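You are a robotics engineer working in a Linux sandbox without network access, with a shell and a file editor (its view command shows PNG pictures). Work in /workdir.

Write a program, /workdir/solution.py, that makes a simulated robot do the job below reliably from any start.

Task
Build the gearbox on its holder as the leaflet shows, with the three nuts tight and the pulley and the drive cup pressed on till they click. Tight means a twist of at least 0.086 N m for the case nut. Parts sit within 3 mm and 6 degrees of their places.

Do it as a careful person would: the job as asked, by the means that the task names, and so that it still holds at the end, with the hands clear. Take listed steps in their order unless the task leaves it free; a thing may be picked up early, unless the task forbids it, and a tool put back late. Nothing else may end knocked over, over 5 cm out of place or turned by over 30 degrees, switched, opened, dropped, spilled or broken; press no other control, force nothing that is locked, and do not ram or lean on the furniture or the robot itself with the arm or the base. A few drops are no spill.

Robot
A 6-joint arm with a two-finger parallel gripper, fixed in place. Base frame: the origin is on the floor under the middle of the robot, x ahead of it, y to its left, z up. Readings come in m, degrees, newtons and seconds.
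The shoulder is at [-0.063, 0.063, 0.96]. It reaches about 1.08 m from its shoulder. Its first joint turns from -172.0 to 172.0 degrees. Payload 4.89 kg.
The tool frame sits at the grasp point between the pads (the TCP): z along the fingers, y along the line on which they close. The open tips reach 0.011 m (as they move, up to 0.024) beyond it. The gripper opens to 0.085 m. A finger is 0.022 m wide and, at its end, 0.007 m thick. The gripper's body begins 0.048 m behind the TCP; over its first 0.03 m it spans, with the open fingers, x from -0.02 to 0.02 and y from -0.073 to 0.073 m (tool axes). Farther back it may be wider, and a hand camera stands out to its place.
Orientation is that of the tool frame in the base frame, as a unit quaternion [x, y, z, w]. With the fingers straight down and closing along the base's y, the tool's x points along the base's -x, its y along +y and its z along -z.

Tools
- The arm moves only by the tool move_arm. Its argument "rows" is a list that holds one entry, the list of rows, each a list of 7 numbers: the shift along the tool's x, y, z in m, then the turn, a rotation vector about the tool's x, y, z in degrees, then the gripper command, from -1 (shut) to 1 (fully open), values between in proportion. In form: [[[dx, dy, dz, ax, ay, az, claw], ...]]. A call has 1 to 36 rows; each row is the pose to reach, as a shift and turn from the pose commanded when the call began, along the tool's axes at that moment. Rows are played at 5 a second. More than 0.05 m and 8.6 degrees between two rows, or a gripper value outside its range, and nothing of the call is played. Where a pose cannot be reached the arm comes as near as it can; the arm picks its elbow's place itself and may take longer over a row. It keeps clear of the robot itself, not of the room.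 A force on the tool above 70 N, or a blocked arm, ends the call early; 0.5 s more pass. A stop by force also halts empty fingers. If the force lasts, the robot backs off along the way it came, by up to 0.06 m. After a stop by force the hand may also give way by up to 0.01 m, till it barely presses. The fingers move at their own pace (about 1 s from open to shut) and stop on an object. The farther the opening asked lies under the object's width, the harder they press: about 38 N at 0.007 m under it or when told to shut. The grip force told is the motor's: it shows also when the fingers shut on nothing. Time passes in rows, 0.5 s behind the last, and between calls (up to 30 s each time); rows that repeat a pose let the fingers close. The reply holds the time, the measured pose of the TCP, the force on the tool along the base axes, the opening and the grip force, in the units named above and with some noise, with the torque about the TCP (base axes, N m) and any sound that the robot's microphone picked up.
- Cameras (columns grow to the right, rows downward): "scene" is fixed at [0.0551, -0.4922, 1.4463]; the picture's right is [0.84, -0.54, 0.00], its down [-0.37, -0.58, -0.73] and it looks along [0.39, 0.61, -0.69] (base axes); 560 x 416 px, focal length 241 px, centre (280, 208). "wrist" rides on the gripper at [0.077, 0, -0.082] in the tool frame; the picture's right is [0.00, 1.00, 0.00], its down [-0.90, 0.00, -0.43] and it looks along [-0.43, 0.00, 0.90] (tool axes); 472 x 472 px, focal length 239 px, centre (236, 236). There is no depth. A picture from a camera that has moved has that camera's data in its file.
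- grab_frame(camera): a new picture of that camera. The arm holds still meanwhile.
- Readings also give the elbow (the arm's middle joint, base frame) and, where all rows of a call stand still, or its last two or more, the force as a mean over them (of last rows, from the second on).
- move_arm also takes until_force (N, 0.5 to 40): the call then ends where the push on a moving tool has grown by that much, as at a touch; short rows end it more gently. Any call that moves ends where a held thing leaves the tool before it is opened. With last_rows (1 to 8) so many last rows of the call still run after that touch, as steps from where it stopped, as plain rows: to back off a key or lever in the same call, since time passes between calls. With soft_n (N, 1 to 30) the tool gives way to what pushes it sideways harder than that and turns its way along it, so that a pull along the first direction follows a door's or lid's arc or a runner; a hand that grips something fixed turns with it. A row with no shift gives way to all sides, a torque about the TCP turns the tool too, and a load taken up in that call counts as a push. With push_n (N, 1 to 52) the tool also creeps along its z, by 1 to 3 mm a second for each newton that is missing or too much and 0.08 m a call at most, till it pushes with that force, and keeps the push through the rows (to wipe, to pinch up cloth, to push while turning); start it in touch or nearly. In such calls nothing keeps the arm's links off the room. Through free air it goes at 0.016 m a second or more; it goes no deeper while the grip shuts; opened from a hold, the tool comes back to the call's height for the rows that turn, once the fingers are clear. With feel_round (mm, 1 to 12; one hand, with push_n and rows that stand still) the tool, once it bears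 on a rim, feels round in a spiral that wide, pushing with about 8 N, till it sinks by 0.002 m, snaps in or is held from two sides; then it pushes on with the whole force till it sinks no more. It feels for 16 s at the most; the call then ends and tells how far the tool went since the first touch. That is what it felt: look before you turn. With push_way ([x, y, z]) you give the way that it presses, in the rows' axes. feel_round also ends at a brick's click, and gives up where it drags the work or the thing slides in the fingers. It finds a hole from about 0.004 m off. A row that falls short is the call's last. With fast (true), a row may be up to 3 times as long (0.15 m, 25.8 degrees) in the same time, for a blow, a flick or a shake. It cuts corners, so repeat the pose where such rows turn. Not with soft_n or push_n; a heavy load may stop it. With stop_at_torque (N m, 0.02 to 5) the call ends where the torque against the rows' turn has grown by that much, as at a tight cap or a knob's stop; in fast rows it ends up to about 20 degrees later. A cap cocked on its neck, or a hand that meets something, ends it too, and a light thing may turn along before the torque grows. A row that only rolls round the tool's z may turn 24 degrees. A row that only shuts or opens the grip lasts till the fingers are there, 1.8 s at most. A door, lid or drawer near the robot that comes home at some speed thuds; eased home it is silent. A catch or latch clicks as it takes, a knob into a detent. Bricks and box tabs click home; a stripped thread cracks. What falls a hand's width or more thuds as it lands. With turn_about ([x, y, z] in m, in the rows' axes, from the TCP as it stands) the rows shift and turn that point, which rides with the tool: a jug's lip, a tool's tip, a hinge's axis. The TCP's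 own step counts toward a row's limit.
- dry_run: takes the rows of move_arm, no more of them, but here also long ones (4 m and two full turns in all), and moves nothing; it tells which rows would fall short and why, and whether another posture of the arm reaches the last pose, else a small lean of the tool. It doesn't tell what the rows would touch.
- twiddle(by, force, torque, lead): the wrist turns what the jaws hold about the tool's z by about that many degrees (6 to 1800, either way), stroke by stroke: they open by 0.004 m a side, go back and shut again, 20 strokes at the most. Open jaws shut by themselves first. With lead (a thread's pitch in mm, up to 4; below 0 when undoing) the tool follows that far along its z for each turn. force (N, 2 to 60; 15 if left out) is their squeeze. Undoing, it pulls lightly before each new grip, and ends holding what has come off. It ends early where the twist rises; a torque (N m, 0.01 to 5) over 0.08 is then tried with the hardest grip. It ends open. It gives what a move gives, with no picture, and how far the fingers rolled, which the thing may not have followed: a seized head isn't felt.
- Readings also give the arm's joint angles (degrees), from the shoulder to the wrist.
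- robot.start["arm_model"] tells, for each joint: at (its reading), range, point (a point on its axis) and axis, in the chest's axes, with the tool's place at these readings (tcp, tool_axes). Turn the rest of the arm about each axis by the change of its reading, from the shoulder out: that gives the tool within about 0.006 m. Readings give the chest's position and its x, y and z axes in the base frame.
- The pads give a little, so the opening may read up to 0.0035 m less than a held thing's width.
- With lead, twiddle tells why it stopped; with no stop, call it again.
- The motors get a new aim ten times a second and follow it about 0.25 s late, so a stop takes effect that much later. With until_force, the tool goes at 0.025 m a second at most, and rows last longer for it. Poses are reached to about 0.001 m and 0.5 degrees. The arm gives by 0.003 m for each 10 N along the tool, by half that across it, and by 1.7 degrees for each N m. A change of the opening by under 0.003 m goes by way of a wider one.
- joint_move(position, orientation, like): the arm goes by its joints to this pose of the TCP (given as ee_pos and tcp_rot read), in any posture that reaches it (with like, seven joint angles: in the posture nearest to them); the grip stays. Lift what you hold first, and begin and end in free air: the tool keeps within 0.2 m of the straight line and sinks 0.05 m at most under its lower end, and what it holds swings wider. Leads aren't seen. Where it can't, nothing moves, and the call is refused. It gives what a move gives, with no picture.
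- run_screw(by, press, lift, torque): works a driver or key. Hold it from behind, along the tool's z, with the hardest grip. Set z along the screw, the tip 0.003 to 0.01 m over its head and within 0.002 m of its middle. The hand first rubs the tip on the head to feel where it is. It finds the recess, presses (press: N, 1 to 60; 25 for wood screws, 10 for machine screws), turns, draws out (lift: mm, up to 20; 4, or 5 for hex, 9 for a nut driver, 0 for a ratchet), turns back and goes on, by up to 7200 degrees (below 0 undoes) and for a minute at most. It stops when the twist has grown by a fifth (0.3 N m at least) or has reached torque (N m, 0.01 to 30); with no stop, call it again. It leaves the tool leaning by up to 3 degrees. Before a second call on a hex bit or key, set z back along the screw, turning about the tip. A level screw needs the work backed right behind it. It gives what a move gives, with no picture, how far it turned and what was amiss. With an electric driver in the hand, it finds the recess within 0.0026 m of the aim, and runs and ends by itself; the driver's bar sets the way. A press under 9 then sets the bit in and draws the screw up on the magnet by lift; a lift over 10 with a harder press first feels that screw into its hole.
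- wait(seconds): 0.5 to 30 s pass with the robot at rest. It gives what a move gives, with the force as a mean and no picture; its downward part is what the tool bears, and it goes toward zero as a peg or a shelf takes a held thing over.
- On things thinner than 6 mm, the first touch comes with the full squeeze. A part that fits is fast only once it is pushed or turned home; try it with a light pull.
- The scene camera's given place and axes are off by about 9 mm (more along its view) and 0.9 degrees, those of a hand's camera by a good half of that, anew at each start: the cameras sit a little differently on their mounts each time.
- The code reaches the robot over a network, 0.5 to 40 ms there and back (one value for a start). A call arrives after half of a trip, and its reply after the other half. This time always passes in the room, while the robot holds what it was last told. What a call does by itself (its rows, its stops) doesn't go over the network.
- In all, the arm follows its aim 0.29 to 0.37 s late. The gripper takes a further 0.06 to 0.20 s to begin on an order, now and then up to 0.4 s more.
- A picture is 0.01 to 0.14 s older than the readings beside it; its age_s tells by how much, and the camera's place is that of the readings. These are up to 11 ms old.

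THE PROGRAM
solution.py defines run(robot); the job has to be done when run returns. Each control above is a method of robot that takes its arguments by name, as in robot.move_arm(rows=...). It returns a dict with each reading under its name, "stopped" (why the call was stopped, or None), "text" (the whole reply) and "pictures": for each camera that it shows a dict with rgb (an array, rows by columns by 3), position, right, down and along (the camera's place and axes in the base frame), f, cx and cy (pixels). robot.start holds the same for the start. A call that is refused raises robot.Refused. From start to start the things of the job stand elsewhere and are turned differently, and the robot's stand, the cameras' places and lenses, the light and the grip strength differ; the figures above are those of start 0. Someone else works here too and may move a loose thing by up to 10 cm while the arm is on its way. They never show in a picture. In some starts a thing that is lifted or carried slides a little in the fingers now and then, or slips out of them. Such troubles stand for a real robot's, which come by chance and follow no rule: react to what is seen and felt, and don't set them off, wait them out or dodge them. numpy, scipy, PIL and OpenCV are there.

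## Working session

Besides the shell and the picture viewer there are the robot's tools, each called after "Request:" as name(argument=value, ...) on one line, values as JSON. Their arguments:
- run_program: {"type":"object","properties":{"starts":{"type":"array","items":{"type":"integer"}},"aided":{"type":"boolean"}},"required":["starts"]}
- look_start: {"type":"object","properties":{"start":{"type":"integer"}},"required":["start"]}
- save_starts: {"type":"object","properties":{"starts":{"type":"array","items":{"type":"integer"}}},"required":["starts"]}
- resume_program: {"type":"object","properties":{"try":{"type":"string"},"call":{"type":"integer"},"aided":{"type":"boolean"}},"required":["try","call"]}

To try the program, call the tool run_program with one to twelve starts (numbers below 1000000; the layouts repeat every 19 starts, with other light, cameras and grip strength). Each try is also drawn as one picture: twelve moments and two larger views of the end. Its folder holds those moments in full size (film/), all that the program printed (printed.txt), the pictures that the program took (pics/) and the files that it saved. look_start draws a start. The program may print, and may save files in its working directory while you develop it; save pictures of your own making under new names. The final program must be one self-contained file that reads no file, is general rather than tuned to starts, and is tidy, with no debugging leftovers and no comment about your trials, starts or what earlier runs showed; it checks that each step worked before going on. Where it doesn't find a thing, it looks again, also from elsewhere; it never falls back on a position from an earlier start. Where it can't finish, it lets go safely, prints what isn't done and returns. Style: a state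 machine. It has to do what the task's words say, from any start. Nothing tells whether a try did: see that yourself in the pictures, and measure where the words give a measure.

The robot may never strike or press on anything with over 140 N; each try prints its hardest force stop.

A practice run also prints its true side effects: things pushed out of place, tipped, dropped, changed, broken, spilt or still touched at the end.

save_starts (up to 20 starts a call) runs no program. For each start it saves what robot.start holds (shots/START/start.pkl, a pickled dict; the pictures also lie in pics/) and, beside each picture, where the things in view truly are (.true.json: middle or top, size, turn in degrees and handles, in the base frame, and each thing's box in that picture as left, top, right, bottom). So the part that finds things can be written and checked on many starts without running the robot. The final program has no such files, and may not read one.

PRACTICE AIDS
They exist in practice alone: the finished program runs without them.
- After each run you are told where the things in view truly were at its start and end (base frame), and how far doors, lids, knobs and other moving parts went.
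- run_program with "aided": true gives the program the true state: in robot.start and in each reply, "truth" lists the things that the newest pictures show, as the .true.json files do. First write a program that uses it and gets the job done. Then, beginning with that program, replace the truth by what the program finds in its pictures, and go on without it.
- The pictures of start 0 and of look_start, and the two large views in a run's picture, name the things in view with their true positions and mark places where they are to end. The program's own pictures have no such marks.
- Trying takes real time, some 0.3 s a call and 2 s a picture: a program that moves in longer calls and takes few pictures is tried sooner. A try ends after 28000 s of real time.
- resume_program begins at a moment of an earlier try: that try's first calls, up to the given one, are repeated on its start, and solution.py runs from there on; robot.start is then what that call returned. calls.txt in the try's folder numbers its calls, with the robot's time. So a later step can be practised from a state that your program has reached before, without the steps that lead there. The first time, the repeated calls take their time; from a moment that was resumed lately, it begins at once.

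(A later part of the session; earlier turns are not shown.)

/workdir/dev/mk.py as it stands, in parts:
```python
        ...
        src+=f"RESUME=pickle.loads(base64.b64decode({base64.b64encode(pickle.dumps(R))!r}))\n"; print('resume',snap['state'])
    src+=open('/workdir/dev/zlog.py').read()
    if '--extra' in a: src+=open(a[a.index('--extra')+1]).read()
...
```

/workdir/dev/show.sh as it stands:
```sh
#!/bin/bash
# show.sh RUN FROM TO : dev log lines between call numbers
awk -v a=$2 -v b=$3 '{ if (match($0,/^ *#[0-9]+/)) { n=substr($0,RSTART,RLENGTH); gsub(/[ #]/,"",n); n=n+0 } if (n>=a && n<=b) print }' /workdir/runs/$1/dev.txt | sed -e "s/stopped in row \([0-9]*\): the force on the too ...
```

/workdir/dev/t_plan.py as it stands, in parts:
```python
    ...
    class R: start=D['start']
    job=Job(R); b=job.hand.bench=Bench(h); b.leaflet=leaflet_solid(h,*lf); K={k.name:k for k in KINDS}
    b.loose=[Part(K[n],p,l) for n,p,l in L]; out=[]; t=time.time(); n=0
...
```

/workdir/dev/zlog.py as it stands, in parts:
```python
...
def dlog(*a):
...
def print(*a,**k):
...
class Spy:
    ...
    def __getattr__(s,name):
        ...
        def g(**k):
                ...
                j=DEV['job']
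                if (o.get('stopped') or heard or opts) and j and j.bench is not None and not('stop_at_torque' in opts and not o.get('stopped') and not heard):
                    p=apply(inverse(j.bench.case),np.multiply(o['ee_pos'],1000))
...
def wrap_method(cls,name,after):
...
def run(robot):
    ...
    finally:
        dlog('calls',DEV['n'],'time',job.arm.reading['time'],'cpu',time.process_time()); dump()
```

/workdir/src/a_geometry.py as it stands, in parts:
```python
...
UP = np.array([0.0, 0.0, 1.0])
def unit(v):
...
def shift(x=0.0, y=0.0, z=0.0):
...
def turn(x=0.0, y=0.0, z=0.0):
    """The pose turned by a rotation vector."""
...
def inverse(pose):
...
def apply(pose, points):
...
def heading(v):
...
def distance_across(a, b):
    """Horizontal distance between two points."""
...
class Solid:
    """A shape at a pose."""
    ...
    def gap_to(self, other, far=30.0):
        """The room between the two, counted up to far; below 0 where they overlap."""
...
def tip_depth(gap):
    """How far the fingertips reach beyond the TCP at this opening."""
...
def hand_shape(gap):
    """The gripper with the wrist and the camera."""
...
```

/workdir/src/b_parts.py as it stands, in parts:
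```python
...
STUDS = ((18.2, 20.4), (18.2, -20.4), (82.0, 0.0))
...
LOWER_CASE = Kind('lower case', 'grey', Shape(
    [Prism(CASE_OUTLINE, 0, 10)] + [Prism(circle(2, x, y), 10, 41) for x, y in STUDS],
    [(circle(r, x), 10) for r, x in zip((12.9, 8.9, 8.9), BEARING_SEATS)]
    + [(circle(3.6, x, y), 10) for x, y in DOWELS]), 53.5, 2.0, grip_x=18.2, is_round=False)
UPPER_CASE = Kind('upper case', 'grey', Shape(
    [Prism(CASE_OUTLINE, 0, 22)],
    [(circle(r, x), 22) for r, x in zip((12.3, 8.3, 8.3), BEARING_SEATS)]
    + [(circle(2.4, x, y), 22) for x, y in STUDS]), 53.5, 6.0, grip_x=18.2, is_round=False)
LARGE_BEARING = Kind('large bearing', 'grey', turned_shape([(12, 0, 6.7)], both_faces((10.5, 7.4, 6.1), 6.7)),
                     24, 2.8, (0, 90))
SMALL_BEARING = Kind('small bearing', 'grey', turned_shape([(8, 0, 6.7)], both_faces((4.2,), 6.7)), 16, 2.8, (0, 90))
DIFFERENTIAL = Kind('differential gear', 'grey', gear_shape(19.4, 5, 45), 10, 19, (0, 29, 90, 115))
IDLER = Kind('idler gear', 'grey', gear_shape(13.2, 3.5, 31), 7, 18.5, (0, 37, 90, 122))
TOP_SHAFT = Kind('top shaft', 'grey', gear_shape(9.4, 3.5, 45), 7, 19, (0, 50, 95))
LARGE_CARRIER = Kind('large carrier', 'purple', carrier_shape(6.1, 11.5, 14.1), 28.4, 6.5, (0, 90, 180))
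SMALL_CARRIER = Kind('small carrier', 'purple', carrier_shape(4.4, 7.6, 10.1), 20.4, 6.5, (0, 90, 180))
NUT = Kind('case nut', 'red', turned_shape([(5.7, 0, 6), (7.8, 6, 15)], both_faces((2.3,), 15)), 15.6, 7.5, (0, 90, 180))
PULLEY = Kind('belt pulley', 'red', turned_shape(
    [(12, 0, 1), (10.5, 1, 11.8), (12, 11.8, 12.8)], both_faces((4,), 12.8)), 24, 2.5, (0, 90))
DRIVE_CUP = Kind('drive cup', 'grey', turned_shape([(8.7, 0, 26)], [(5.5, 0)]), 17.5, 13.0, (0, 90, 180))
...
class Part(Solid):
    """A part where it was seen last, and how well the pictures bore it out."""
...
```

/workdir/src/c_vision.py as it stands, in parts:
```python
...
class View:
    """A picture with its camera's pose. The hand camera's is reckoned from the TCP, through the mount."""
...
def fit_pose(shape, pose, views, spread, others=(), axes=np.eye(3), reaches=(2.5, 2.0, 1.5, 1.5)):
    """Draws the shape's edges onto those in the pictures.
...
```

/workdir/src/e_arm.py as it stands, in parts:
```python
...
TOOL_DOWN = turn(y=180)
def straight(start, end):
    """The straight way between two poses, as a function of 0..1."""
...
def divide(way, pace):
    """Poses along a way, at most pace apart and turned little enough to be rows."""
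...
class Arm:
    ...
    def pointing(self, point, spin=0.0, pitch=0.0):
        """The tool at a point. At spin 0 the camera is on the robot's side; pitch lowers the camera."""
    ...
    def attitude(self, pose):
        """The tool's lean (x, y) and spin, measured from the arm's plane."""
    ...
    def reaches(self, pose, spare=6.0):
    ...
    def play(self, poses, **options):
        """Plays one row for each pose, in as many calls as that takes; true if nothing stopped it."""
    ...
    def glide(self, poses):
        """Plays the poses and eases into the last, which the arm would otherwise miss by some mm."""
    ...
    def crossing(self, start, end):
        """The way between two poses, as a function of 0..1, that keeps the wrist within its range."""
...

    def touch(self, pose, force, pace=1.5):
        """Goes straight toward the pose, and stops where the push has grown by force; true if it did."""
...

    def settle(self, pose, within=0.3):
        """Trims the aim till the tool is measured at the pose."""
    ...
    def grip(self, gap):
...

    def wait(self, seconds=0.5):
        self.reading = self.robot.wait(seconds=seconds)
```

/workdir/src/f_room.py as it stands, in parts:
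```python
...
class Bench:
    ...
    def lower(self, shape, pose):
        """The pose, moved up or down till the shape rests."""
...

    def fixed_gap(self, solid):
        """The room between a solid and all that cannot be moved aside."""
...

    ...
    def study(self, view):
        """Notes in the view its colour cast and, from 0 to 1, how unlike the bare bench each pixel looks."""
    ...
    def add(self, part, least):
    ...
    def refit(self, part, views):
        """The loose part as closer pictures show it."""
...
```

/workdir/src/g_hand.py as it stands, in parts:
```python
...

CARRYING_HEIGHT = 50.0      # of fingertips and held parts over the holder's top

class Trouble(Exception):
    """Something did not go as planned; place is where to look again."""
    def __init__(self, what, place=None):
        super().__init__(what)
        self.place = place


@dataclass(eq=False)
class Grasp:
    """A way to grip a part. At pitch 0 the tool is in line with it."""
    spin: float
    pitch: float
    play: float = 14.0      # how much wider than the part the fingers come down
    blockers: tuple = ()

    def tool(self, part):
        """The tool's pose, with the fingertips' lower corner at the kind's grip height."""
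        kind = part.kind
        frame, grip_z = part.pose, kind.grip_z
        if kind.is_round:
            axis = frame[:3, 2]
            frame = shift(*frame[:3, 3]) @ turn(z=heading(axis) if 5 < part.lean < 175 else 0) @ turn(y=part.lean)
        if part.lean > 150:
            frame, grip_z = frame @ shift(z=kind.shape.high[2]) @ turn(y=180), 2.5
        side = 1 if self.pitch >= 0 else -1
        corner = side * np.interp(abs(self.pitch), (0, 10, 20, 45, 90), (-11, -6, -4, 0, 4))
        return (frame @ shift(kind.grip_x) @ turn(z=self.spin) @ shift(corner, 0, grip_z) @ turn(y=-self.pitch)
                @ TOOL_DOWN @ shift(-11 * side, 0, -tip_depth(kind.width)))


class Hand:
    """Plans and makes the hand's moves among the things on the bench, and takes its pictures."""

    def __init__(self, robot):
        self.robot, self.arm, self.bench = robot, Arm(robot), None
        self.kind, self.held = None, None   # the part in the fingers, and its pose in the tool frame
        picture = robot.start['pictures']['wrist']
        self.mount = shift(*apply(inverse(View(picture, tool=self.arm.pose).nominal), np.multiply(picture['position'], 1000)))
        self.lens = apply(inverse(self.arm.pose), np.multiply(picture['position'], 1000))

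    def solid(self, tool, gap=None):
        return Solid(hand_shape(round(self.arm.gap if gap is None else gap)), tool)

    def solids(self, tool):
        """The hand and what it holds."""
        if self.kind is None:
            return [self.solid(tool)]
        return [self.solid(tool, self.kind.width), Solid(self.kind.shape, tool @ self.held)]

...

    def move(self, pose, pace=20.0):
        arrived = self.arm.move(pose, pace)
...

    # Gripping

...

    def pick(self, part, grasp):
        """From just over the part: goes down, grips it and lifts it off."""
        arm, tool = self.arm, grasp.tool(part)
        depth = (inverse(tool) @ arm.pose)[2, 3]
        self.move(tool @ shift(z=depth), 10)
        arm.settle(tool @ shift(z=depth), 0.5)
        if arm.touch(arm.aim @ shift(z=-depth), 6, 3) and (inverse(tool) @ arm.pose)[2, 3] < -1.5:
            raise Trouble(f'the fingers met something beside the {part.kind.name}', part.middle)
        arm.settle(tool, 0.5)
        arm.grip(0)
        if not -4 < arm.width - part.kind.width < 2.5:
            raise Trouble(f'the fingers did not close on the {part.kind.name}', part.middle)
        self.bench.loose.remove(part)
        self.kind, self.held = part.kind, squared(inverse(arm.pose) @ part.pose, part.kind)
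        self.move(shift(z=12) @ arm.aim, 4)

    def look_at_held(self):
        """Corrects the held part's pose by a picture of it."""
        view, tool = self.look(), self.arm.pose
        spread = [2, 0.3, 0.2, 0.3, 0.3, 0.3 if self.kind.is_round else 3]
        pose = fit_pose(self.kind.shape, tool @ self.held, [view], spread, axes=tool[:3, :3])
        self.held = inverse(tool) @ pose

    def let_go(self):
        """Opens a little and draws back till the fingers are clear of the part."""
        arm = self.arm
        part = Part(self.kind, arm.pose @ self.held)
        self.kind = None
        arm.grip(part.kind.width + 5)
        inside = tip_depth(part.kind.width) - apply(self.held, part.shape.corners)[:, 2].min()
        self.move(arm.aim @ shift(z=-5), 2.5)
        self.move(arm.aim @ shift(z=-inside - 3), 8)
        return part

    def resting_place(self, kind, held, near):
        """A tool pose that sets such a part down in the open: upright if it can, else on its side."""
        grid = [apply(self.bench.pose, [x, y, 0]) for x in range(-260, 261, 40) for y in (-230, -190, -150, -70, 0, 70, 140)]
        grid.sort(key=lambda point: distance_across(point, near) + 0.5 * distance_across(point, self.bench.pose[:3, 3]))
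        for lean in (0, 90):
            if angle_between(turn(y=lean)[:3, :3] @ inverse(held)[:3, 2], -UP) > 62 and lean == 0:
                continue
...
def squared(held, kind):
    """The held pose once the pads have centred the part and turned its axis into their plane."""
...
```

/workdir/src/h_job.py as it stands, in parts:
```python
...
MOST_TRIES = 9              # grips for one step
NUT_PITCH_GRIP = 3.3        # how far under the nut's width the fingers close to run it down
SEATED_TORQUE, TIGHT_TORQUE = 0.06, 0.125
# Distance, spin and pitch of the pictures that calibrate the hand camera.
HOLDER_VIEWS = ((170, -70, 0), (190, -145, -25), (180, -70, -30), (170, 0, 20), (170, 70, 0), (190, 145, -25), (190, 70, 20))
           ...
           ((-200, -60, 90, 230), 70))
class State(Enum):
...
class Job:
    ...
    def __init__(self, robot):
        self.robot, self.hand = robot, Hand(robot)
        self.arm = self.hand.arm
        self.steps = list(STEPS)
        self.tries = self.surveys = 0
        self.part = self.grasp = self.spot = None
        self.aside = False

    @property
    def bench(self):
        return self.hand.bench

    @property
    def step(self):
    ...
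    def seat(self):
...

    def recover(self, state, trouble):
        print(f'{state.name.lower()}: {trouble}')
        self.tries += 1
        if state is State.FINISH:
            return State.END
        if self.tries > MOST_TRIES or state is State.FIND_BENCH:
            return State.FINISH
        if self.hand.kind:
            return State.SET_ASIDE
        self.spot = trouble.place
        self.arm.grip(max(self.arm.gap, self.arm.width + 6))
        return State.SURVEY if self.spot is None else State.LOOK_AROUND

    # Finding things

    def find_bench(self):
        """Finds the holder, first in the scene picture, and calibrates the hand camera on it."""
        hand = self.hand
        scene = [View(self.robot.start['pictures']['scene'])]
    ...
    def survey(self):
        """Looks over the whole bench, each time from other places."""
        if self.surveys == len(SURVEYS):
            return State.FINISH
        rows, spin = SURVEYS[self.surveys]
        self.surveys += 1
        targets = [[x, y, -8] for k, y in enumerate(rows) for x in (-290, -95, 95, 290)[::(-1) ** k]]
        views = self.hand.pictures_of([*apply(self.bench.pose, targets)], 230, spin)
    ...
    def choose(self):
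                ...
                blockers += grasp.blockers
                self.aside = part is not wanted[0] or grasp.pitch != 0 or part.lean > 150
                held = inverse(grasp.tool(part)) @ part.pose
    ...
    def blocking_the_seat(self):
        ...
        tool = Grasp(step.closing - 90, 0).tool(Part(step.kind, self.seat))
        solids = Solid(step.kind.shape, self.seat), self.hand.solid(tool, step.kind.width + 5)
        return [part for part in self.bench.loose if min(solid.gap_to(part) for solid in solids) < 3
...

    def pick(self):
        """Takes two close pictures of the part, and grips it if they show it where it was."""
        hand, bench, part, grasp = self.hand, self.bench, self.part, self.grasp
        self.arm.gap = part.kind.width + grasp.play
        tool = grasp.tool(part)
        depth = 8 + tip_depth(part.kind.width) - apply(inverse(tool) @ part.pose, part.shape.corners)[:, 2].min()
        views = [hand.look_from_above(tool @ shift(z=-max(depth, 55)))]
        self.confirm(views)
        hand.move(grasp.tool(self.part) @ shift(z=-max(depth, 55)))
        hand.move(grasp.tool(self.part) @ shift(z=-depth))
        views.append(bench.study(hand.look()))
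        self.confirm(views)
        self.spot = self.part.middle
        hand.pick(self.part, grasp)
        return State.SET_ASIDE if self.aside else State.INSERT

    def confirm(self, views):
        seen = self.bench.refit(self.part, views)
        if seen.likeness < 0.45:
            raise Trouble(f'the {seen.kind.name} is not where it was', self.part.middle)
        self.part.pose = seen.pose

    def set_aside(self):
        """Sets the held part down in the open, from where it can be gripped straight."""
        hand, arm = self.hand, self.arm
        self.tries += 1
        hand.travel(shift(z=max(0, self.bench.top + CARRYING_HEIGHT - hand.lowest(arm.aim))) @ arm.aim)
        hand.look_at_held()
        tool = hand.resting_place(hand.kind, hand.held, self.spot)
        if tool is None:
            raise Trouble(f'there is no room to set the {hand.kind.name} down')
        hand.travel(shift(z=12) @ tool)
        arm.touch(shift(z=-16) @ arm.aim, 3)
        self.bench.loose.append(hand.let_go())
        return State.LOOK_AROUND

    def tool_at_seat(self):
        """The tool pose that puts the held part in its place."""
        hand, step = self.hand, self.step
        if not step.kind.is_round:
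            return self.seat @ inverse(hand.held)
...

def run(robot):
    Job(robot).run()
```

```bash
cd /workdir; cp -r src /tmp/src_v1; grep -h "heard" runs/017_*/dev.txt | sed "s/.*\(heard[^']*\).*/\1/" | sort | uniq -c; grep -h "heard" runs/017_*/dev.txt | cut -c1-60 | head -5
python - <<'EOF'
p='/workdir/src/g_hand.py'; s=open(p).read()
a=s.index('class Hand:'); b=s.index('    # Gripping')
s=s[:a]+'''class Hand(Arm):
    """Plans and makes the hand's moves among the things on the bench, and takes its pictures."""

    def __init__(self, robot):
        super().__init__(robot)
        self.bench = None
        self.kind, self.held = None, None   # the part in the fingers, and its pose in the tool frame
        picture = robot.start['pictures']['wrist']
        lens = np.multiply(picture['position'], 1000)
        self.mount = shift(*apply(inverse(View(picture, tool=self.pose).nominal), lens))
        self.lens = apply(inverse(self.pose), lens)

    def solids(self, tool, gap):
        """The hand and what it holds."""
        if self.kind is None:
            return [hand_solid(tool, gap)]
        return [hand_solid(tool, self.kind.width), Solid(self.kind.shape, tool @ self.held)]

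    def is_free(self, tool, gap, room):
        return self.reaches(tool) and all(self.bench.gap(solid) >= room for solid in self.solids(tool, gap))

    def clearance(self, tool, gap):
        """How high the hand and what it holds are over the holder's top."""
        return min(apply(s.pose, s.shape.corners)[:, 2].min() for s in self.solids(tool, gap)) - self.bench.top

    # Moving

    def call(self, poses, gaps, **options):
        try:
            ran = super().call(poses, gaps, **options)
        except self.robot.Refused as refusal:
            raise Trouble(f'a move was refused: {refusal}') from refusal
        if self.kind and self.width < max(self.kind.width - 6, 0.35 * self.kind.width):
            name, self.kind = self.kind.name, None
            raise Slip(f'the {name} slipped out of the fingers', self.pose[:3, 3])
        return ran

    def move(self, pose, pace=20.0):
        """Goes straight to the pose."""
        if not self.glide(divide(straight(self.aim, pose), pace)):
            raise Trouble(f"a move was stopped: {self.reading['stopped']}", self.pose[:3, 3])

    def route(self, goal, gap):
        """The way up, and the way across and down to the goal, at the least height that clears everything."""
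        start = self.aim
        floor = min(pose[2, 3] - self.clearance(pose, gap) for pose in (start, goal)) + CARRYING_HEIGHT
        for z in floor + np.arange(0, 240, 12):
            up, over = (shift(z=max(0, z - pose[2, 3])) @ pose for pose in (start, goal))
            across = divide(self.crossing(up, over), 40)
            if all(self.bench.gap(solid) > 5 for pose in [up, *across] for solid in self.solids(pose, gap)):
                rise = divide(straight(start, up), 25) + [up] if up[2, 3] > start[2, 3] + 1 else []
                sink = [over] + divide(straight(over, goal), 25) if over[2, 3] > goal[2, 3] + 1 else []
                return rise, across + sink
        raise Trouble('there is no free way for the hand')

    def travel(self, goal, gap=None):
        """Goes to the goal over everything. The fingers take their new opening once they are clear."""
        gap = self.gap if gap is None else gap
        for _ in range(3):
            rise, onward = self.route(goal, gap)
            if gap != self.gap:
                self.play(rise)
                rise, self.gap = [], gap
            if self.glide(rise + onward):
                return
        raise Trouble(f"a move was stopped: {self.reading['stopped']}", self.pose[:3, 3])

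    # Looking

    def look(self):
        picture = self.robot.grab_frame(camera='wrist')['pictures']['wrist']
        return View(picture, self.mount, self.pose, self.width)

    def look_at(self, target, distance, spin=0.0, pitch=0.0):
        """A picture of the target, from the free pose nearest to the one asked; None if there is none."""
        sight = shift(*-(self.lens + distance * turn(y=-10)[:3, 2]))
        for other_spin in (spin, 0):
            for lean in sorted(range(-40, 50, 5), key=lambda lean: abs(lean - pitch)):
                tool = self.pointing(target, other_spin, lean) @ sight
                if self.reaches(tool, 15) and self.clearance(tool, WIDE_OPEN) > CARRYING_HEIGHT + 5 \\
                        and self.is_free(tool, WIDE_OPEN, 18):
                    self.travel(tool, WIDE_OPEN)
                    return self.look()
        return self.look_at(target, distance + 50, spin, pitch) if distance < 330 else None

    def pictures_of(self, targets, distance, spin=0.0):
        return [view for view in (self.look_at(target, distance, spin) for target in targets) if view]

    def look_from_above(self, tool, gap):
        """A picture from this tool pose, with the camera moved toward its axis where there is room."""
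        poses = [tool @ shift(x, y) for x, y in ((-60, 0), (-30, 45), (-30, -45), (-30, 0))]
        self.travel(next((pose for pose in poses if self.is_free(pose, gap, 10)), tool), gap)
        return self.bench.study(self.look())

'''+s[b:]
s=s.replace('''        self.place = place

''','''        self.place = place


class Slip(Trouble):
    """The held part has left the fingers."""


def hand_solid(tool, gap):
    return Solid(hand_shape(round(gap)), tool)

''',1)
s=s.replace("CARRYING_HEIGHT = 50.0 ","WIDE_OPEN = 85.0\nCARRYING_HEIGHT = 50.0 ")
s=s.replace('self.arm.','self.').replace('self.solid(','hand_solid(')
a=s.index('    def pick(self, part, grasp):'); b=s.index('    def resting_place')
s=s[:a]+'''    def pick(self, part, grasp):
        """From just over the part: goes down, grips it and lifts it off."""
        tool = grasp.tool(part)
        depth = (inverse(tool) @ self.pose)[2, 3]
        self.move(tool @ shift(z=depth), 10)
        self.settle(tool @ shift(z=depth), 0.5)
        if self.touch(self.aim @ shift(z=-depth), 6, 3) and (inverse(tool) @ self.pose)[2, 3] < -1.5:
            raise Trouble(f'the fingers met something beside the {part.kind.name}', part.middle)
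        self.settle(tool, 0.5)
        self.grip(0)
        if not -4 < self.width - part.kind.width < 2.5:
            self.grip(part.kind.width + grasp.play)
            raise Trouble(f'the fingers did not close on the {part.kind.name}', part.middle)
        self.bench.loose.remove(part)
        self.kind, self.held = part.kind, squared(inverse(self.pose) @ part.pose, part.kind)
        self.move(shift(z=12) @ self.aim, 4)

    def look_at_held(self):
        """Corrects the held part's pose by a picture of it."""
        view, tool = self.look(), self.pose
        spread = [2, 0.3, 0.2, 0.3, 0.3, 0.3 if self.kind.is_round else 3]
        pose = fit_pose(self.kind.shape, tool @ self.held, [view], spread, axes=tool[:3, :3])
        self.held = inverse(tool) @ pose

    def let_go(self):
        """Opens a little and draws back till the fingers are clear of the part."""
        part = Part(self.kind, self.pose @ self.held)
        self.kind = None
        self.grip(part.kind.width + 5)
        inside = tip_depth(part.kind.width) - apply(self.held, part.shape.corners)[:, 2].min()
        self.move(self.aim @ shift(z=-5), 2.5)
        self.move(self.aim @ shift(z=-inside - 3), 8)
        return part

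    def feel(self, top, gap, force):
        """Brings the fingertips down on a top face, given as a tool pose; how much higher it is than that."""
        tool = top @ shift(z=-tip_depth(gap))
        tallest = max(apply(part.pose, part.shape.high)[2] for part in [*self.bench.fitted, Part(LOWER_CASE, self.bench.case)])
        over = shift(z=max(tallest - top[2, 3] + 6, 10)) @ tool
        self.play(divide(straight(self.aim, shift(z=max(0, over[2, 3] - self.aim[2, 3])) @ self.aim), 15))
        self.gap = gap
        self.move(over, 10)
        self.move(shift(z=9) @ tool, 10)
        self.touch(shift(z=-14) @ self.aim, force)
        return self.pose[2, 3] - tool[2, 3]

'''+s[b:]
open(p,'w').write(s)

p='/workdir/src/e_arm.py'; s=open(p).read()
a=s.index('    def move(self'); b=s.index('    def touch(self')
s=s[:a]+s[b:]
s=s[:s.index('\n    def wait(self')]
s=s.replace('''    @property
    def force(self):
        return np.array(self.reading['force'])

''','')
open(p,'w').write(s)

p='/workdir/src/b_parts.py'; s=open(p).read()
a=s.index('@dataclass(eq=False)\nclass Step')
s=s[:a]+'''@dataclass(eq=False)
class Step:
    """One part to be fitted. Places are given in the lower case's frame."""
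    kind: Kind
    place: tuple            # of its foot
    entry: float            # how far over its place it first meets a close fit
    slack: float            # how far over its place it may stop and still have gone in
    straddle: float = 0.0   # opening at which the fingertips reach its top past the shafts
    closing: float = 90.0   # heading of the line on which the fingers close

    def __str__(self):
        return f'{self.kind.name} at {self.place[0]:g}, {self.place[1]:g} mm'

    @property
    def top(self):
        """Where the fingertips can feel the fitted part's top."""
        if self.kind.is_round:
            return np.add(self.place, self.kind.shape.high * UP)
        return np.add(self.place, [45, 0, self.kind.shape.prisms[0].z1])


def nut_step(x, y):
    """The fingers keep to both sides of the line to the nearest tall shaft."""
    shaft = min((0.0, 56.0), key=lambda u: abs(u - x))
    return Step(NUT, (x, y, 32), 9, 6, closing=heading((shaft - x, -y)) + 90)


STEPS = [Step(LOWER_CASE, (0, 0, 0), 9, 2.5, 14),
         Step(SMALL_BEARING, (56, 0, 6), 4, 2.2), Step(SMALL_BEARING, (33, 0, 6), 4, 2.2),
         Step(LARGE_BEARING, (0, 0, 6), 4, 2.2),
         Step(TOP_SHAFT, (56, 0, 6.3), 7, 3), Step(IDLER, (33, 0, 6.3), 7, 3), Step(DIFFERENTIAL, (0, 0, 6.3), 7, 3),
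         Step(UPPER_CASE, (0, 0, 10), 32, 2.5, 14),
         Step(SMALL_CARRIER, (56, 0, 26.5), 25.5, 2.7, 13), Step(SMALL_CARRIER, (33, 0, 26.5), 11.5, 2.7, 13),
         Step(LARGE_CARRIER, (0, 0, 26.5), 25.5, 2.7, 16),
         *(nut_step(x, y) for x, y in STUDS),
         Step(DRIVE_CUP, (0, 0, 39.5), 13, 7), Step(PULLEY, (56, 0, 39.5), 13, 7, 14)]
PRESSED_ON = (DRIVE_CUP, PULLEY)
'''
open(p,'w').write(s)

p='/workdir/src/h_job.py'; s=open(p).read()
s=s.replace('''NUT_PITCH_GRIP = 3.3        # how far under the nut's width the fingers close to run it down
SEATED_TORQUE, TIGHT_TORQUE = 0.06, 0.125
''','''NUT_SWEEP = 42.0            # how far the fingers may turn either way round a nut
NUT_GRIP = 28.0             # N; at this grip the pads slip on a nut at about twice the twist that is asked
SEATED_TWIST, TIGHT_TWIST, MOST_TWIST = 0.06, 0.1, 0.3
''')
s=s.replace('''        self.arm = self.hand.arm
''','').replace('self.arm.','self.hand.')
s=s.replace('''        self.aside = False

''','''        self.aside = False
        self.felt_offset = 0.0      # of heights as the fingertips feel them from those that the camera sees

''',1)
a=s.index('    def recover('); b=s.index('    # Finding things')
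s=s[:a]+'''    def recover(self, state, trouble):
        print(f'{state.name.lower()}: {trouble}')
        self.tries += 1
        if state is State.FINISH:
            return State.END
        if self.tries > MOST_TRIES or state is State.FIND_BENCH:
            return State.FINISH
        if self.hand.kind:
            return State.SET_ASIDE
        if isinstance(trouble, Slip):
            back = self.spot - trouble.place
            self.spot = trouble.place + unit(back) * min(100, np.linalg.norm(back) / 2)
            over_seat = distance_across(trouble.place, self.seat[:3, 3]) < 25 and state is not State.SET_ASIDE
            return State.CHECK if over_seat else State.LOOK_AROUND
        self.spot = self.spot if trouble.place is None else trouble.place
        return State.SURVEY if self.spot is None else State.LOOK_AROUND

'''+s[b:]
s=s.replace('''        if self.surveys == len(SURVEYS):
            return State.FINISH
        rows, spin = SURVEYS[self.surveys]
        self.surveys += 1
''','''        if self.surveys == len(SURVEYS):
            return State.FINISH
        rows, spin = SURVEYS[self.surveys]
        self.surveys += 1
''')
s=s.replace("self.aside = part is not wanted[0] or grasp.pitch != 0 or part.lean > 150","self.aside = part is not wanted[0] or grasp.pitch != 0 or part.lean > 5 or self.bench.is_on_the_work(part)")
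s=s.replace("self.hand.solid(tool","hand_solid(tool")
a=s.index('    def pick(self):')
s=s[:a]+'''    def pick(self):
        """Takes two close pictures of the part, and grips it if they show it where it was."""
        hand, part, grasp = self.hand, self.part, self.grasp
        self.spot, tool = part.middle, grasp.tool(part)
        depth = 8 + tip_depth(part.kind.width) - apply(inverse(tool) @ part.pose, part.shape.corners)[:, 2].min()
        views = [hand.look_from_above(tool @ shift(z=-max(depth, 55)), part.kind.width + grasp.play)]
        self.confirm(views)
        hand.move(grasp.tool(part) @ shift(z=-max(depth, 55)))
        hand.move(grasp.tool(part) @ shift(z=-depth))
        views.append(self.bench.study(hand.look()))
        self.confirm(views)
        hand.pick(part, grasp)
        return State.SET_ASIDE if self.aside else State.INSERT

    def confirm(self, views):
        seen = self.bench.refit(self.part, views)
        if seen.likeness < 0.6 * self.part.likeness:
            raise Trouble(f'the {seen.kind.name} is not where it was', self.part.middle)
        self.part.pose = seen.pose

    def set_aside(self):
        """Sets the held part down in the open, from where it can be gripped straight."""
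        hand = self.hand
        self.tries += 1
        hand.travel(shift(z=max(0, CARRYING_HEIGHT - hand.clearance(hand.aim, 0))) @ hand.aim)
        hand.look_at_held()
        tool = hand.resting_place(hand.kind, hand.held, self.spot)
        if tool is None:
            raise Trouble(f'there is no room to set the {hand.kind.name} down')
        hand.travel(shift(z=12) @ tool)
        hand.touch(shift(z=-18) @ hand.aim, 3)
        part = hand.let_go()
        self.bench.loose.append(Part(part.kind, self.bench.lower(part.shape, part.pose)))
        return State.CHOOSE if part.kind is self.step.kind else State.LOOK_AROUND

    def tool_at(self, pose, held):
        """The tool pose that takes the held thing to this pose, with the fingers as the step has them."""
        across = heading(inverse(held)[:3, 1])
        tools = [pose @ turn(z=self.step.closing + half - across) @ inverse(held) for half in (0, 180)]
        return min(tools, key=lambda tool: abs(self.hand.attitude(tool)[2]))

    def tool_at_seat(self):
        held = self.hand.held
        return self.tool_at(self.seat, held) if self.step.kind.is_round else self.seat @ inverse(held)

    def insert(self):
        """Lowers the held part into its place, feeling round where it bears on a rim."""
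        hand, step = self.hand, self.step
        hand.travel(shift(z=step.entry + 12) @ self.tool_at_seat())
        for _ in range(2):
            hand.look_at_held()
            tool = self.tool_at_seat()
            hand.move(shift(z=step.entry + 3) @ tool, 6)
            hand.settle(shift(z=step.entry + 3) @ tool)
            hand.touch(shift(z=-step.entry - 7) @ hand.aim, 5)
            if hand.pose[2, 3] > tool[2, 3] + step.slack:
                hand.play([hand.aim] * 3, push_n=10, feel_round=2.5)
            if hand.pose[2, 3] < tool[2, 3] + step.slack:
                if step.kind is NUT:
                    return State.TIGHTEN
                if step.kind in PRESSED_ON:
                    return State.PRESS
                hand.let_go()
                return State.CHECK
            hand.move(shift(z=tool[2, 3] + step.entry + 12 - hand.pose[2, 3]) @ hand.aim, 4)
        raise Trouble(f'the {step.kind.name} does not go in')

    def press(self):
        """Pushes the held part on till it clicks."""
        for force in (10, 20, 30):
            if 'snap' in self.hand.reading['text']:
                break
            self.hand.touch(shift(z=-12) @ self.hand.aim, force)
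        self.hand.let_go()
        return State.CHECK

    def tighten(self):
        """Turns the nut stroke by stroke, till the pads slip on it with more twist than is asked."""
        hand = self.hand
        axis, hand.kind = hand.aim, None
        strength, opened = hand.reading['grasp_force'], NUT.width + 5
        shut = NUT.width - 7 * NUT_GRIP / strength if strength > NUT_GRIP + 4 else 0.0
        hand.play([axis @ turn(z=NUT_SWEEP * share) for share in (0.5, 1)])
        hand.grip(opened)
        axis = axis @ shift(z=2.5)
        hand.play([axis @ turn(z=NUT_SWEEP)])
        sweep = [axis @ turn(z=angle) for angle in np.linspace(-NUT_SWEEP, NUT_SWEEP, 5)]
        twists = []
        while len(twists) < 30 and sum(twists[-3:]) < 3 * TIGHT_TWIST:
            seated = sum(twist > SEATED_TWIST for twist in twists[-5:])
            shut = shut if seated < 5 else 0.0
            count = 1 if seated else 3
            hand.play(divide(straight(hand.aim, sweep[-1]), 5) if hand.reading['stopped'] else [])
            hand.call((sweep[::-1] + sweep) * count, ([opened] * 5 + [shut] * 5) * count, stop_at_torque=MOST_TWIST)
            twists.append(hand.reading['ft_torque'][2])
        hand.grip(opened)
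        hand.move(shift(z=20) @ hand.aim, 8)
        if sum(twists[-3:]) < 3 * TIGHT_TWIST:
            raise Trouble('the nut does not get tight', self.seat[:3, 3])
        return State.CHECK

    def check(self):
        """Presses on the part with the fingertips, and feels whether its top is as low as it should be."""
        step = self.step
        top = self.tool_at(self.bench.case @ shift(*step.top), TOOL_DOWN)
        error = self.hand.feel(top, step.straddle, 15 if step.kind in PRESSED_ON else 4) - self.felt_offset
        if abs(error) > (1.2 if self.bench.fitted else 2.0):
            raise Trouble(f'the {step.kind.name} does not sit in its place', (self.spot + self.seat[:3, 3]) / 2)
        if not self.bench.fitted:
            self.felt_offset = error
        self.bench.fitted.append(Part(step.kind, self.seat))
        self.steps.pop(0)
        self.tries, self.surveys = 0, 1
        return State.CHOOSE

    def finish(self):
        """Takes the hand clear of the work and tells what is left."""
        for step in self.steps:
            print(f'Not done: {step}')
        if not self.steps:
            print('The gearbox is built.')
        self.hand.travel(self.hand.pointing(apply(self.bench.pose, [0, -120, 200])), WIDE_OPEN)
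        return State.END


def run(robot):
    Job(robot).run()
'''
open(p,'w').write(s)

p='/workdir/src/f_room.py'; s=open(p).read()
s=s.replace('''    def fixed_gap(self''','''    def is_on_the_work(self, part):
        return any(part.gap_to(other) < 3 for other in self.fitted)

    def fixed_gap(self''')
open(p,'w').write(s)
p='/workdir/dev/zlog.py'; s=open(p).read()
s=s.replace('h.arm.','h.').replace('self.arm.','self.hand.').replace('job.arm.','job.hand.').replace('tool=self.hand.pose,gap=self.hand.width','tool=self.pose,gap=self.width')
s=s.replace("def run(robot):","wrap_method(Hand,'feel',lambda h,r,*a:dlog(f'    felt {r:.1f}'))\ndef run(robot):")
s=s.replace("and not('stop_at_torque' in opts and not o.get('stopped') and not heard):","and not(opts.get('until_force')==6 and not o.get('stopped')):")
open(p,'w').write(s)
EOF
grep -n "arm\b" src/g_hand.py src/h_job.py dev/zlog.py; python -m pyflakes --version 2>&1 | head -1
```

```text
     12 heard: snap
    #569 {'until_force': 5} tcp [ 0.1 -0.2 76.8] F [-0.2 -0.
    #598 {'until_force': 5} tcp [55.7  0.8 65.5] F [-0.3  0.
    #887 {'until_force': 5} tcp [ 0.5  0.6 77. ] F [-0.7 -0.
    #916 {'until_force': 5} tcp [55.6  0.5 65.7] F [-0.5  0.
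    #875 {'until_force': 5} tcp [-0.1 -0.6 76.6] F [-0.5 -0.
src/g_hand.py:144:        """The ways to grip the part that the arm can manage, best first."""
python3.13: No module named pyflakes
```

```bash
cd /workdir; python dev/mk.py; OMP_NUM_THREADS=1 python dev/t_plan.py 2 2>&1 | tail -5
```

```text
start2 16 13s 
     aside differential gear [-250.   62.   15.] lean 29 180/0 -> [-220.    0.   14.] lean 0 
     aside upper case [171.  86.   3.] lean 1 0/10 -> [ 140. -190.    1.] lean 0 
     aside case nut [270.  14.  -1.] lean 0 285/30 -> [140.   0.  -0.] lean 0 
     aside belt pulley [208. -92.  -2.] lean 0 270/10 -> [140. -70.  -2.] lean 0
```

Request:
run_program(starts=[1,7,11,13], aided=true)

```text
start 1: the program ran to its end; ended at 449 s after 199 calls; force stops 0; side effects: none; picture: runs/018_start1/film.png
truly, at the start (base frame, m): lower gear case middle [0.497, 0.528, 0.762], turned -5.0 degrees; upper gear case middle [0.6, 0.009, 0.753], turned 171.0 degrees; large ball bearing middle [0.677, 0.2, 0.745], turned 100.0 degrees; differential gear middle [0.661, 0.277, 0.765], turned 98.0 degrees; large bearing carrier middle [0.369, 0.334, 0.746], turned -156.0 degrees; small ball bearing middle [0.729, 0.501, 0.745], turned 105.0 degrees; idler gear middle [0.669, 0.118, 0.758], turned 77.0 degrees; small bearing carrier middle [0.735, 0.365, 0.748], turned -23.0 degrees; small ball bearing middle [0.601, 0.499, 0.745], turned 137.0 degrees; top shaft middle [0.506, 0.319, 0.765], turned 179.0 degrees; case nut middle [0.529, 0.175, 0.75], turned -87.0 degrees; case nut middle [0.722, 0.144, 0.75], turned -153.0 degrees; case nut middle [0.722, 0.306, 0.75], turned 167.0 degrees; belt pulley middle [0.446, 0.29, 0.746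], turned 100.0 degrees; drive cup middle [0.608, 0.151, 0.755], turned -105.0 degrees; pod plate middle [0.482, 0.77, 0.755], turned -90.0 degrees
truly, at the end (base frame, m): lower gear case middle [0.583, 0.304, 0.77], turned -90.0 degrees; upper gear case middle [0.6, 0.009, 0.753], turned 171.0 degrees; large ball bearing middle [0.677, 0.2, 0.745], turned 100.0 degrees; differential gear middle [0.694, 0.357, 0.764], turned 102.0 degrees; large bearing carrier middle [0.369, 0.334, 0.746], turned -156.0 degrees; small ball bearing middle [0.729, 0.501, 0.745], turned 105.0 degrees; idler gear middle [0.669, 0.118, 0.758], turned 77.0 degrees; small bearing carrier middle [0.735, 0.365, 0.748], turned -23.0 degrees; small ball bearing middle [0.601, 0.499, 0.745], turned 137.0 degrees; top shaft middle [0.506, 0.319, 0.765], turned 179.0 degrees; case nut middle [0.529, 0.175, 0.75], turned -87.0 degrees; case nut middle [0.722, 0.144, 0.75], turned -153.0 degrees; case nut middle [0.722, 0.306, 0.75], turned 167.0 degrees; belt pulley middle [0.446, 0.29, 0.746], turned 100.0 degrees; drive cup middle [0.608, 0.151, 0.755], turned -105.0 degrees; leaflet middle [0.899, 0.335, 0.873], turned -89.0 degrees
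check: a move was refused: row 1 steps farther than a row can; nothing moved
Not done: lower case at 0, 0 mm
Not done: small bearing at 56, 0 mm
Not done: small bearing at 33, 0 mm
Not done: large bearing at 0, 0 mm
Not done: top shaft at 56, 0 mm
Not done: idler gear at 33, 0 mm
Not done: differential gear at 0, 0 mm
Not done: upper case at 0, 0 mm
Not done: small carrier at 56, 0 mm
Not done: small carrier at 33, 0 mm
Not done: large carrier at 0, 0 mm
Not done: case nut at 18.2, 20.4 mm
Not done: case nut at 18.2, -20.4 mm
Not done: case nut at 82, 0 mm
Not done: drive cup at 0, 0 mm
Not done: belt pulley at 56, 0 mm

start 7: the program ran to its end; ended at 1638 s after 732 calls; force stops 0; side effects: none; picture: runs/018_start7/film.png
truly, at the start (base frame, m): lower gear case middle [0.556, -0.471, 0.763], turned -136.0 degrees; upper gear case middle [0.214, -0.948, 0.753], turned -143.0 degrees; large ball bearing middle [0.228, -0.741, 0.745], turned -55.0 degrees; differential gear middle [0.442, -0.734, 0.765], turned 153.0 degrees; large bearing carrier middle [0.372, -0.573, 0.748], turned 14.0 degrees; small ball bearing middle [0.302, -0.65, 0.745], turned 24.0 degrees; idler gear middle [0.6, -0.688, 0.758], turned 106.0 degrees; small bearing carrier middle [0.374, -0.783, 0.748], turned 104.0 degrees; small ball bearing middle [0.275, -0.578, 0.743], turned -123.0 degrees; top shaft middle [0.331, -0.601, 0.765], turned 41.0 degrees; small bearing carrier middle [0.209, -0.575, 0.746], turned -114.0 degrees; case nut middle [0.372, -0.411, 0.748], turned -143.0 degrees; case nut middle [0.315, -0.494, 0.748], turned 148.0 degrees; case nut middle [0.446, -0.489, 0.75], turned 56.0 degrees; belt pulley middle [0.339, -0.832, 0.748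], turned 172.0 degrees; drive cup middle [0.278, -0.846, 0.755], turned -78.0 degrees
truly, at the end (base frame, m): lower gear case middle [0.344, -0.692, 0.77], turned -135.0 degrees; upper gear case middle [0.344, -0.692, 0.771], turned -135.0 degrees; differential gear middle [0.367, -0.67, 0.779], turned 90.0 degrees; large bearing carrier middle [0.367, -0.669, 0.783], turned -57.0 degrees; small bearing carrier middle [0.345, -0.696, 0.789], turned 29.0 degrees; top shaft middle [0.328, -0.709, 0.779], turned -21.0 degrees; small bearing carrier middle [0.328, -0.709, 0.783], turned -167.0 degrees; case nut middle [0.369, -0.697, 0.789], turned 179.0 degrees; case nut middle [0.34, -0.668, 0.789], turned -173.0 degrees; case nut middle [0.336, -0.669, 0.804], turned 116.0 degrees; belt pulley middle [0.339, -0.832, 0.748], turned 172.0 degrees; drive cup middle [0.278, -0.846, 0.755], turned -78.0 degrees; leaflet middle [0.554, -0.928, 0.873], turned -135.0 degrees
tighten: the nut does not get tight
insert: the case nut does not go in
insert: the case nut does not go in
insert: the case nut does not go in
insert: the case nut does not go in
insert: the case nut does not go in
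Not done: case nut at 18.2, -20.4 mm
Not done: case nut at 82, 0 mm
Not done: drive cup at 0, 0 mm
Not done: belt pulley at 56, 0 mm

start 11: the program ran to its end; ended at 1431 s after 717 calls; force stops 0; side effects: none; picture: runs/018_start11/film.png
truly, at the start (base frame, m): lower gear case middle [0.444, -0.428, 0.762], turned -16.0 degrees; upper gear case middle [0.252, -0.733, 0.753], turned 133.0 degrees; large ball bearing middle [0.369, -0.722, 0.745], turned -59.0 degrees; differential gear middle [0.38, -0.641, 0.773], turned 79.0 degrees; large bearing carrier middle [0.364, -0.826, 0.748], turned 86.0 degrees; idler gear middle [0.621, -0.496, 0.758], turned 122.0 degrees; small bearing carrier middle [0.309, -0.471, 0.746], turned -150.0 degrees; top shaft middle [0.537, -0.683, 0.765], turned -18.0 degrees; small bearing carrier middle [0.421, -0.848, 0.748], turned 157.0 degrees; case nut middle [0.348, -0.88, 0.75], turned -123.0 degrees; case nut middle [0.306, -0.834, 0.75], turned 162.0 degrees; case nut middle [0.329, -0.687, 0.75], turned 80.0 degrees; belt pulley middle [0.446, -0.718, 0.748], turned 83.0 degrees; drive cup middle [0.182, -0.498, 0.753], turned -110.0 degrees; foam wheel middle [-0.019, -1.056, 0.826], turned -135.0 degrees; new gear middle [-0.019, -1.056, 0.796], turned -135.0 degrees
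truly, at the end (base frame, m): lower gear case middle [0.415, -0.622, 0.77], turned -135.0 degrees; upper gear case middle [0.415, -0.622, 0.771], turned -136.0 degrees; large bearing carrier middle [0.438, -0.599, 0.783], turned 31.0 degrees; small bearing carrier middle [0.398, -0.638, 0.783], turned 146.0 degrees; small bearing carrier middle [0.414, -0.622, 0.783], turned 101.0 degrees; case nut middle [0.379, -0.657, 0.789], turned 135.0 degrees; case nut middle [0.41, -0.597, 0.789], turned -171.0 degrees; case nut middle [0.439, -0.626, 0.789], turned 25.0 degrees; belt pulley middle [0.398, -0.638, 0.796], turned 24.0 degrees; drive cup middle [0.438, -0.599, 0.803], turned -155.0 degrees; leaflet middle [0.622, -0.841, 0.873], turned -135.0 degrees
The gearbox is built.

start 13: the program ran to its end; ended at 1625 s after 788 calls; force stops 0; side effects: none; picture: runs/018_start13/film.png
truly, at the start (base frame, m): lower gear case middle [0.642, 0.596, 0.762], turned 74.0 degrees; upper gear case middle [0.662, 0.148, 0.753], turned 149.0 degrees; large ball bearing middle [0.842, 0.516, 0.745], turned 58.0 degrees; differential gear middle [0.827, 0.591, 0.764], turned -30.0 degrees; large bearing carrier middle [0.768, 0.27, 0.748], turned -64.0 degrees; small ball bearing middle [0.613, 0.435, 0.745], turned 105.0 degrees; idler gear middle [0.652, 0.482, 0.758], turned 34.0 degrees; small bearing carrier middle [0.637, 0.241, 0.748], turned 82.0 degrees; top shaft middle [0.744, 0.346, 0.765], turned 161.0 degrees; case nut middle [0.761, 0.208, 0.75], turned 148.0 degrees; belt pulley middle [0.717, 0.239, 0.748], turned -12.0 degrees; drive cup middle [0.514, 0.474, 0.753], turned -54.0 degrees
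truly, at the end (base frame, m): lower gear case middle [0.683, 0.354, 0.77], turned -90.0 degrees; upper gear case middle [0.682, 0.354, 0.771], turned -90.0 degrees; differential gear middle [0.683, 0.386, 0.779], turned 23.0 degrees; large bearing carrier middle [0.683, 0.386, 0.783], turned 10.0 degrees; small bearing carrier middle [0.683, 0.33, 0.783], turned 168.0 degrees; top shaft middle [0.683, 0.33, 0.779], turned -112.0 degrees; small bearing carrier middle [0.682, 0.353, 0.783], turned 103.0 degrees; case nut middle [0.825, 0.136, 0.75], turned -166.0 degrees; case nut middle [0.703, 0.368, 0.789], turned 83.0 degrees; case nut middle [0.7, 0.37, 0.804], turned 104.0 degrees; belt pulley middle [0.717, 0.239, 0.748], turned -12.0 degrees; drive cup middle [0.514, 0.474, 0.753], turned -54.0 degrees; leaflet middle [0.999, 0.375, 0.873], turned -89.0 degrees
insert: the large bearing does not go in
tighten: the nut does not get tight
insert: the case nut does not go in
insert: the case nut does not go in
insert: the case nut does not go in
insert: the case nut does not go in
insert: the case nut does not go in
Not done: case nut at 18.2, 20.4 mm
Not done: case nut at 18.2, -20.4 mm
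Not done: case nut at 82, 0 mm
Not done: drive cup at 0, 0 mm
Not done: belt pulley at 56, 0 mm
```

```bash
cd /workdir; for s in 7 11 13; do echo "-- $s felt: $(grep felt runs/018_start$s/dev.txt | awk '{printf $2" "}')"; grep "TIGHTEN\|stop_at_torque\|CHECK case" runs/018_start$s/dev.txt | awk '/TIGHTEN/{printf "\n"$1": "} /stop_at/{for(i=1;i<=NF;i++) if($i=="Tz") printf $(i+1)($(i+4)=="None"?" ":"! ")}'; echo; done; dev/show.sh 018_start1 60 85 150 | head; python dev/calls.py 018_start1 70 82
```

```text
-- 7 felt: 0.4 0.5 0.3 0.2 0.4 0.3 0.5 0.2 0.5 0.8 0.7 -0.1 

#424: 0.02 0.0 0.0 0.0 -0.01 0.0 0.04 0.0 0.02 0.1 0.15 0.13 
#469: 0.01 -0.02 0.01 -0.02 0.04 0.02 0.04 -0.01 0.01 0.1 0.1 0.09 0.08 0.05 0.06 0.03 0.07 0.08 0.06 0.07 0.05 0.05 0.06 0.06 0.05 0.02 0.02 0.04 0.09 0.1 
-- 11 felt: 0.1 0.3 0.4 0.4 0.7 0.5 0.9 0.0 0.9 0.6 0.9 0.1 0.2 -0.0 0.2 0.2 

#507: 0.01 0.04 0.03 0.0 0.02 0.03 0.0 0.01 0.13 0.13 0.09 
#576: 0.01 0.02 0.02 -0.01 0.02 0.0 0.0 0.0 0.09 0.1 0.12 
#625: -0.01 0.0 0.02 0.04 0.03 0.02 0.01 0.01 0.11 0.03 0.04 0.02 0.1 0.11 0.14 
-- 13 felt: -0.2 0.2 0.0 0.1 0.4 0.2 0.5 -0.0 0.6 0.6 0.6 

#501: 0.01 -0.01 0.01 0.01 0.01 0.01 0.04 0.0 0.02 0.1 0.08 0.04 0.08 0.09 0.11 0.05 0.08 0.12 0.06 0.1 0.06 0.07 0.11 0.03 0.07 0.05 0.07 0.06 0.05 0.07 
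#61 t=141 INSERT lower case at 0, 0 mm tries 0
    held [-0.5 -0.  22.3] axis [  -0.1    0.5 -100. ] w 53.4 err [ 0.1 -0.5 -0.2] tilt 1 yaw -0.2
    #65 {uf: 5} tcp [17.9 -0.2 22.3] F [-0.7 -0.4 -0.1] Tz 0.05 w 53.4 TOUCH r11 
#68 t=158 CHECK lower case at 0, 0 mm tries 0
PRINT check: a move was refused: row 1 steps farther than a row can; nothing moved
#71 t=162 LOOK_AROUND lower case at 0, 0 mm tries 1
    small bearing [-189.   18.   -5.] 0 0.96
#82 t=179 SURVEY lower case at 0, 0 mm tries 1
    cpu 93
    large carrier [ -24. -214.   -4.] 0 1.22; belt pulley [  20. -137.   -4.] 0 1.14; top shaft [ -9. -77.  14.] 0 0.99; case nut [135. -53.  -1.] 0 1
70 t162 21 [29.6  0.4 70.9] h22 lean0.3 F [0.1 0.2 0.7] T 0.0 w14.3 g0.1 
72 t167 21 [-205.1  -87.6   97.5] h176 lean0.3 F [ 0.4 -0.7  0.9] T 0.02 w85.3 g0.0 
73 t170 12 [-283.3 -117.7  108.1] h-134 lean0.3 F [-0.6  0.1  0.2] T -0.04 w85.3 g0.0 
75 t172 9 [-158.5 -113.7  107.8] h-141 lean0.1 F [-0.6 -0.8  0.2] T -0.03 w85.3 g0.0 
77 t174 8 [-219.7  -53.6  107.9] h-141 lean0.1 F [0.  0.  0.1] T 0.0 w85.3 g0.1 
79 t177 8 [-154.7    8.7  108.2] h-148 lean0.5 F [ 0.6  0.7 -0.4] T 0.02 w85.3 g0.0 
81 t179 9 [-279.8    6.3  107.2] h-140 lean0.5 F [-0.6  0.4  0.8] T 0.02 w85.3 g0.1 
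```

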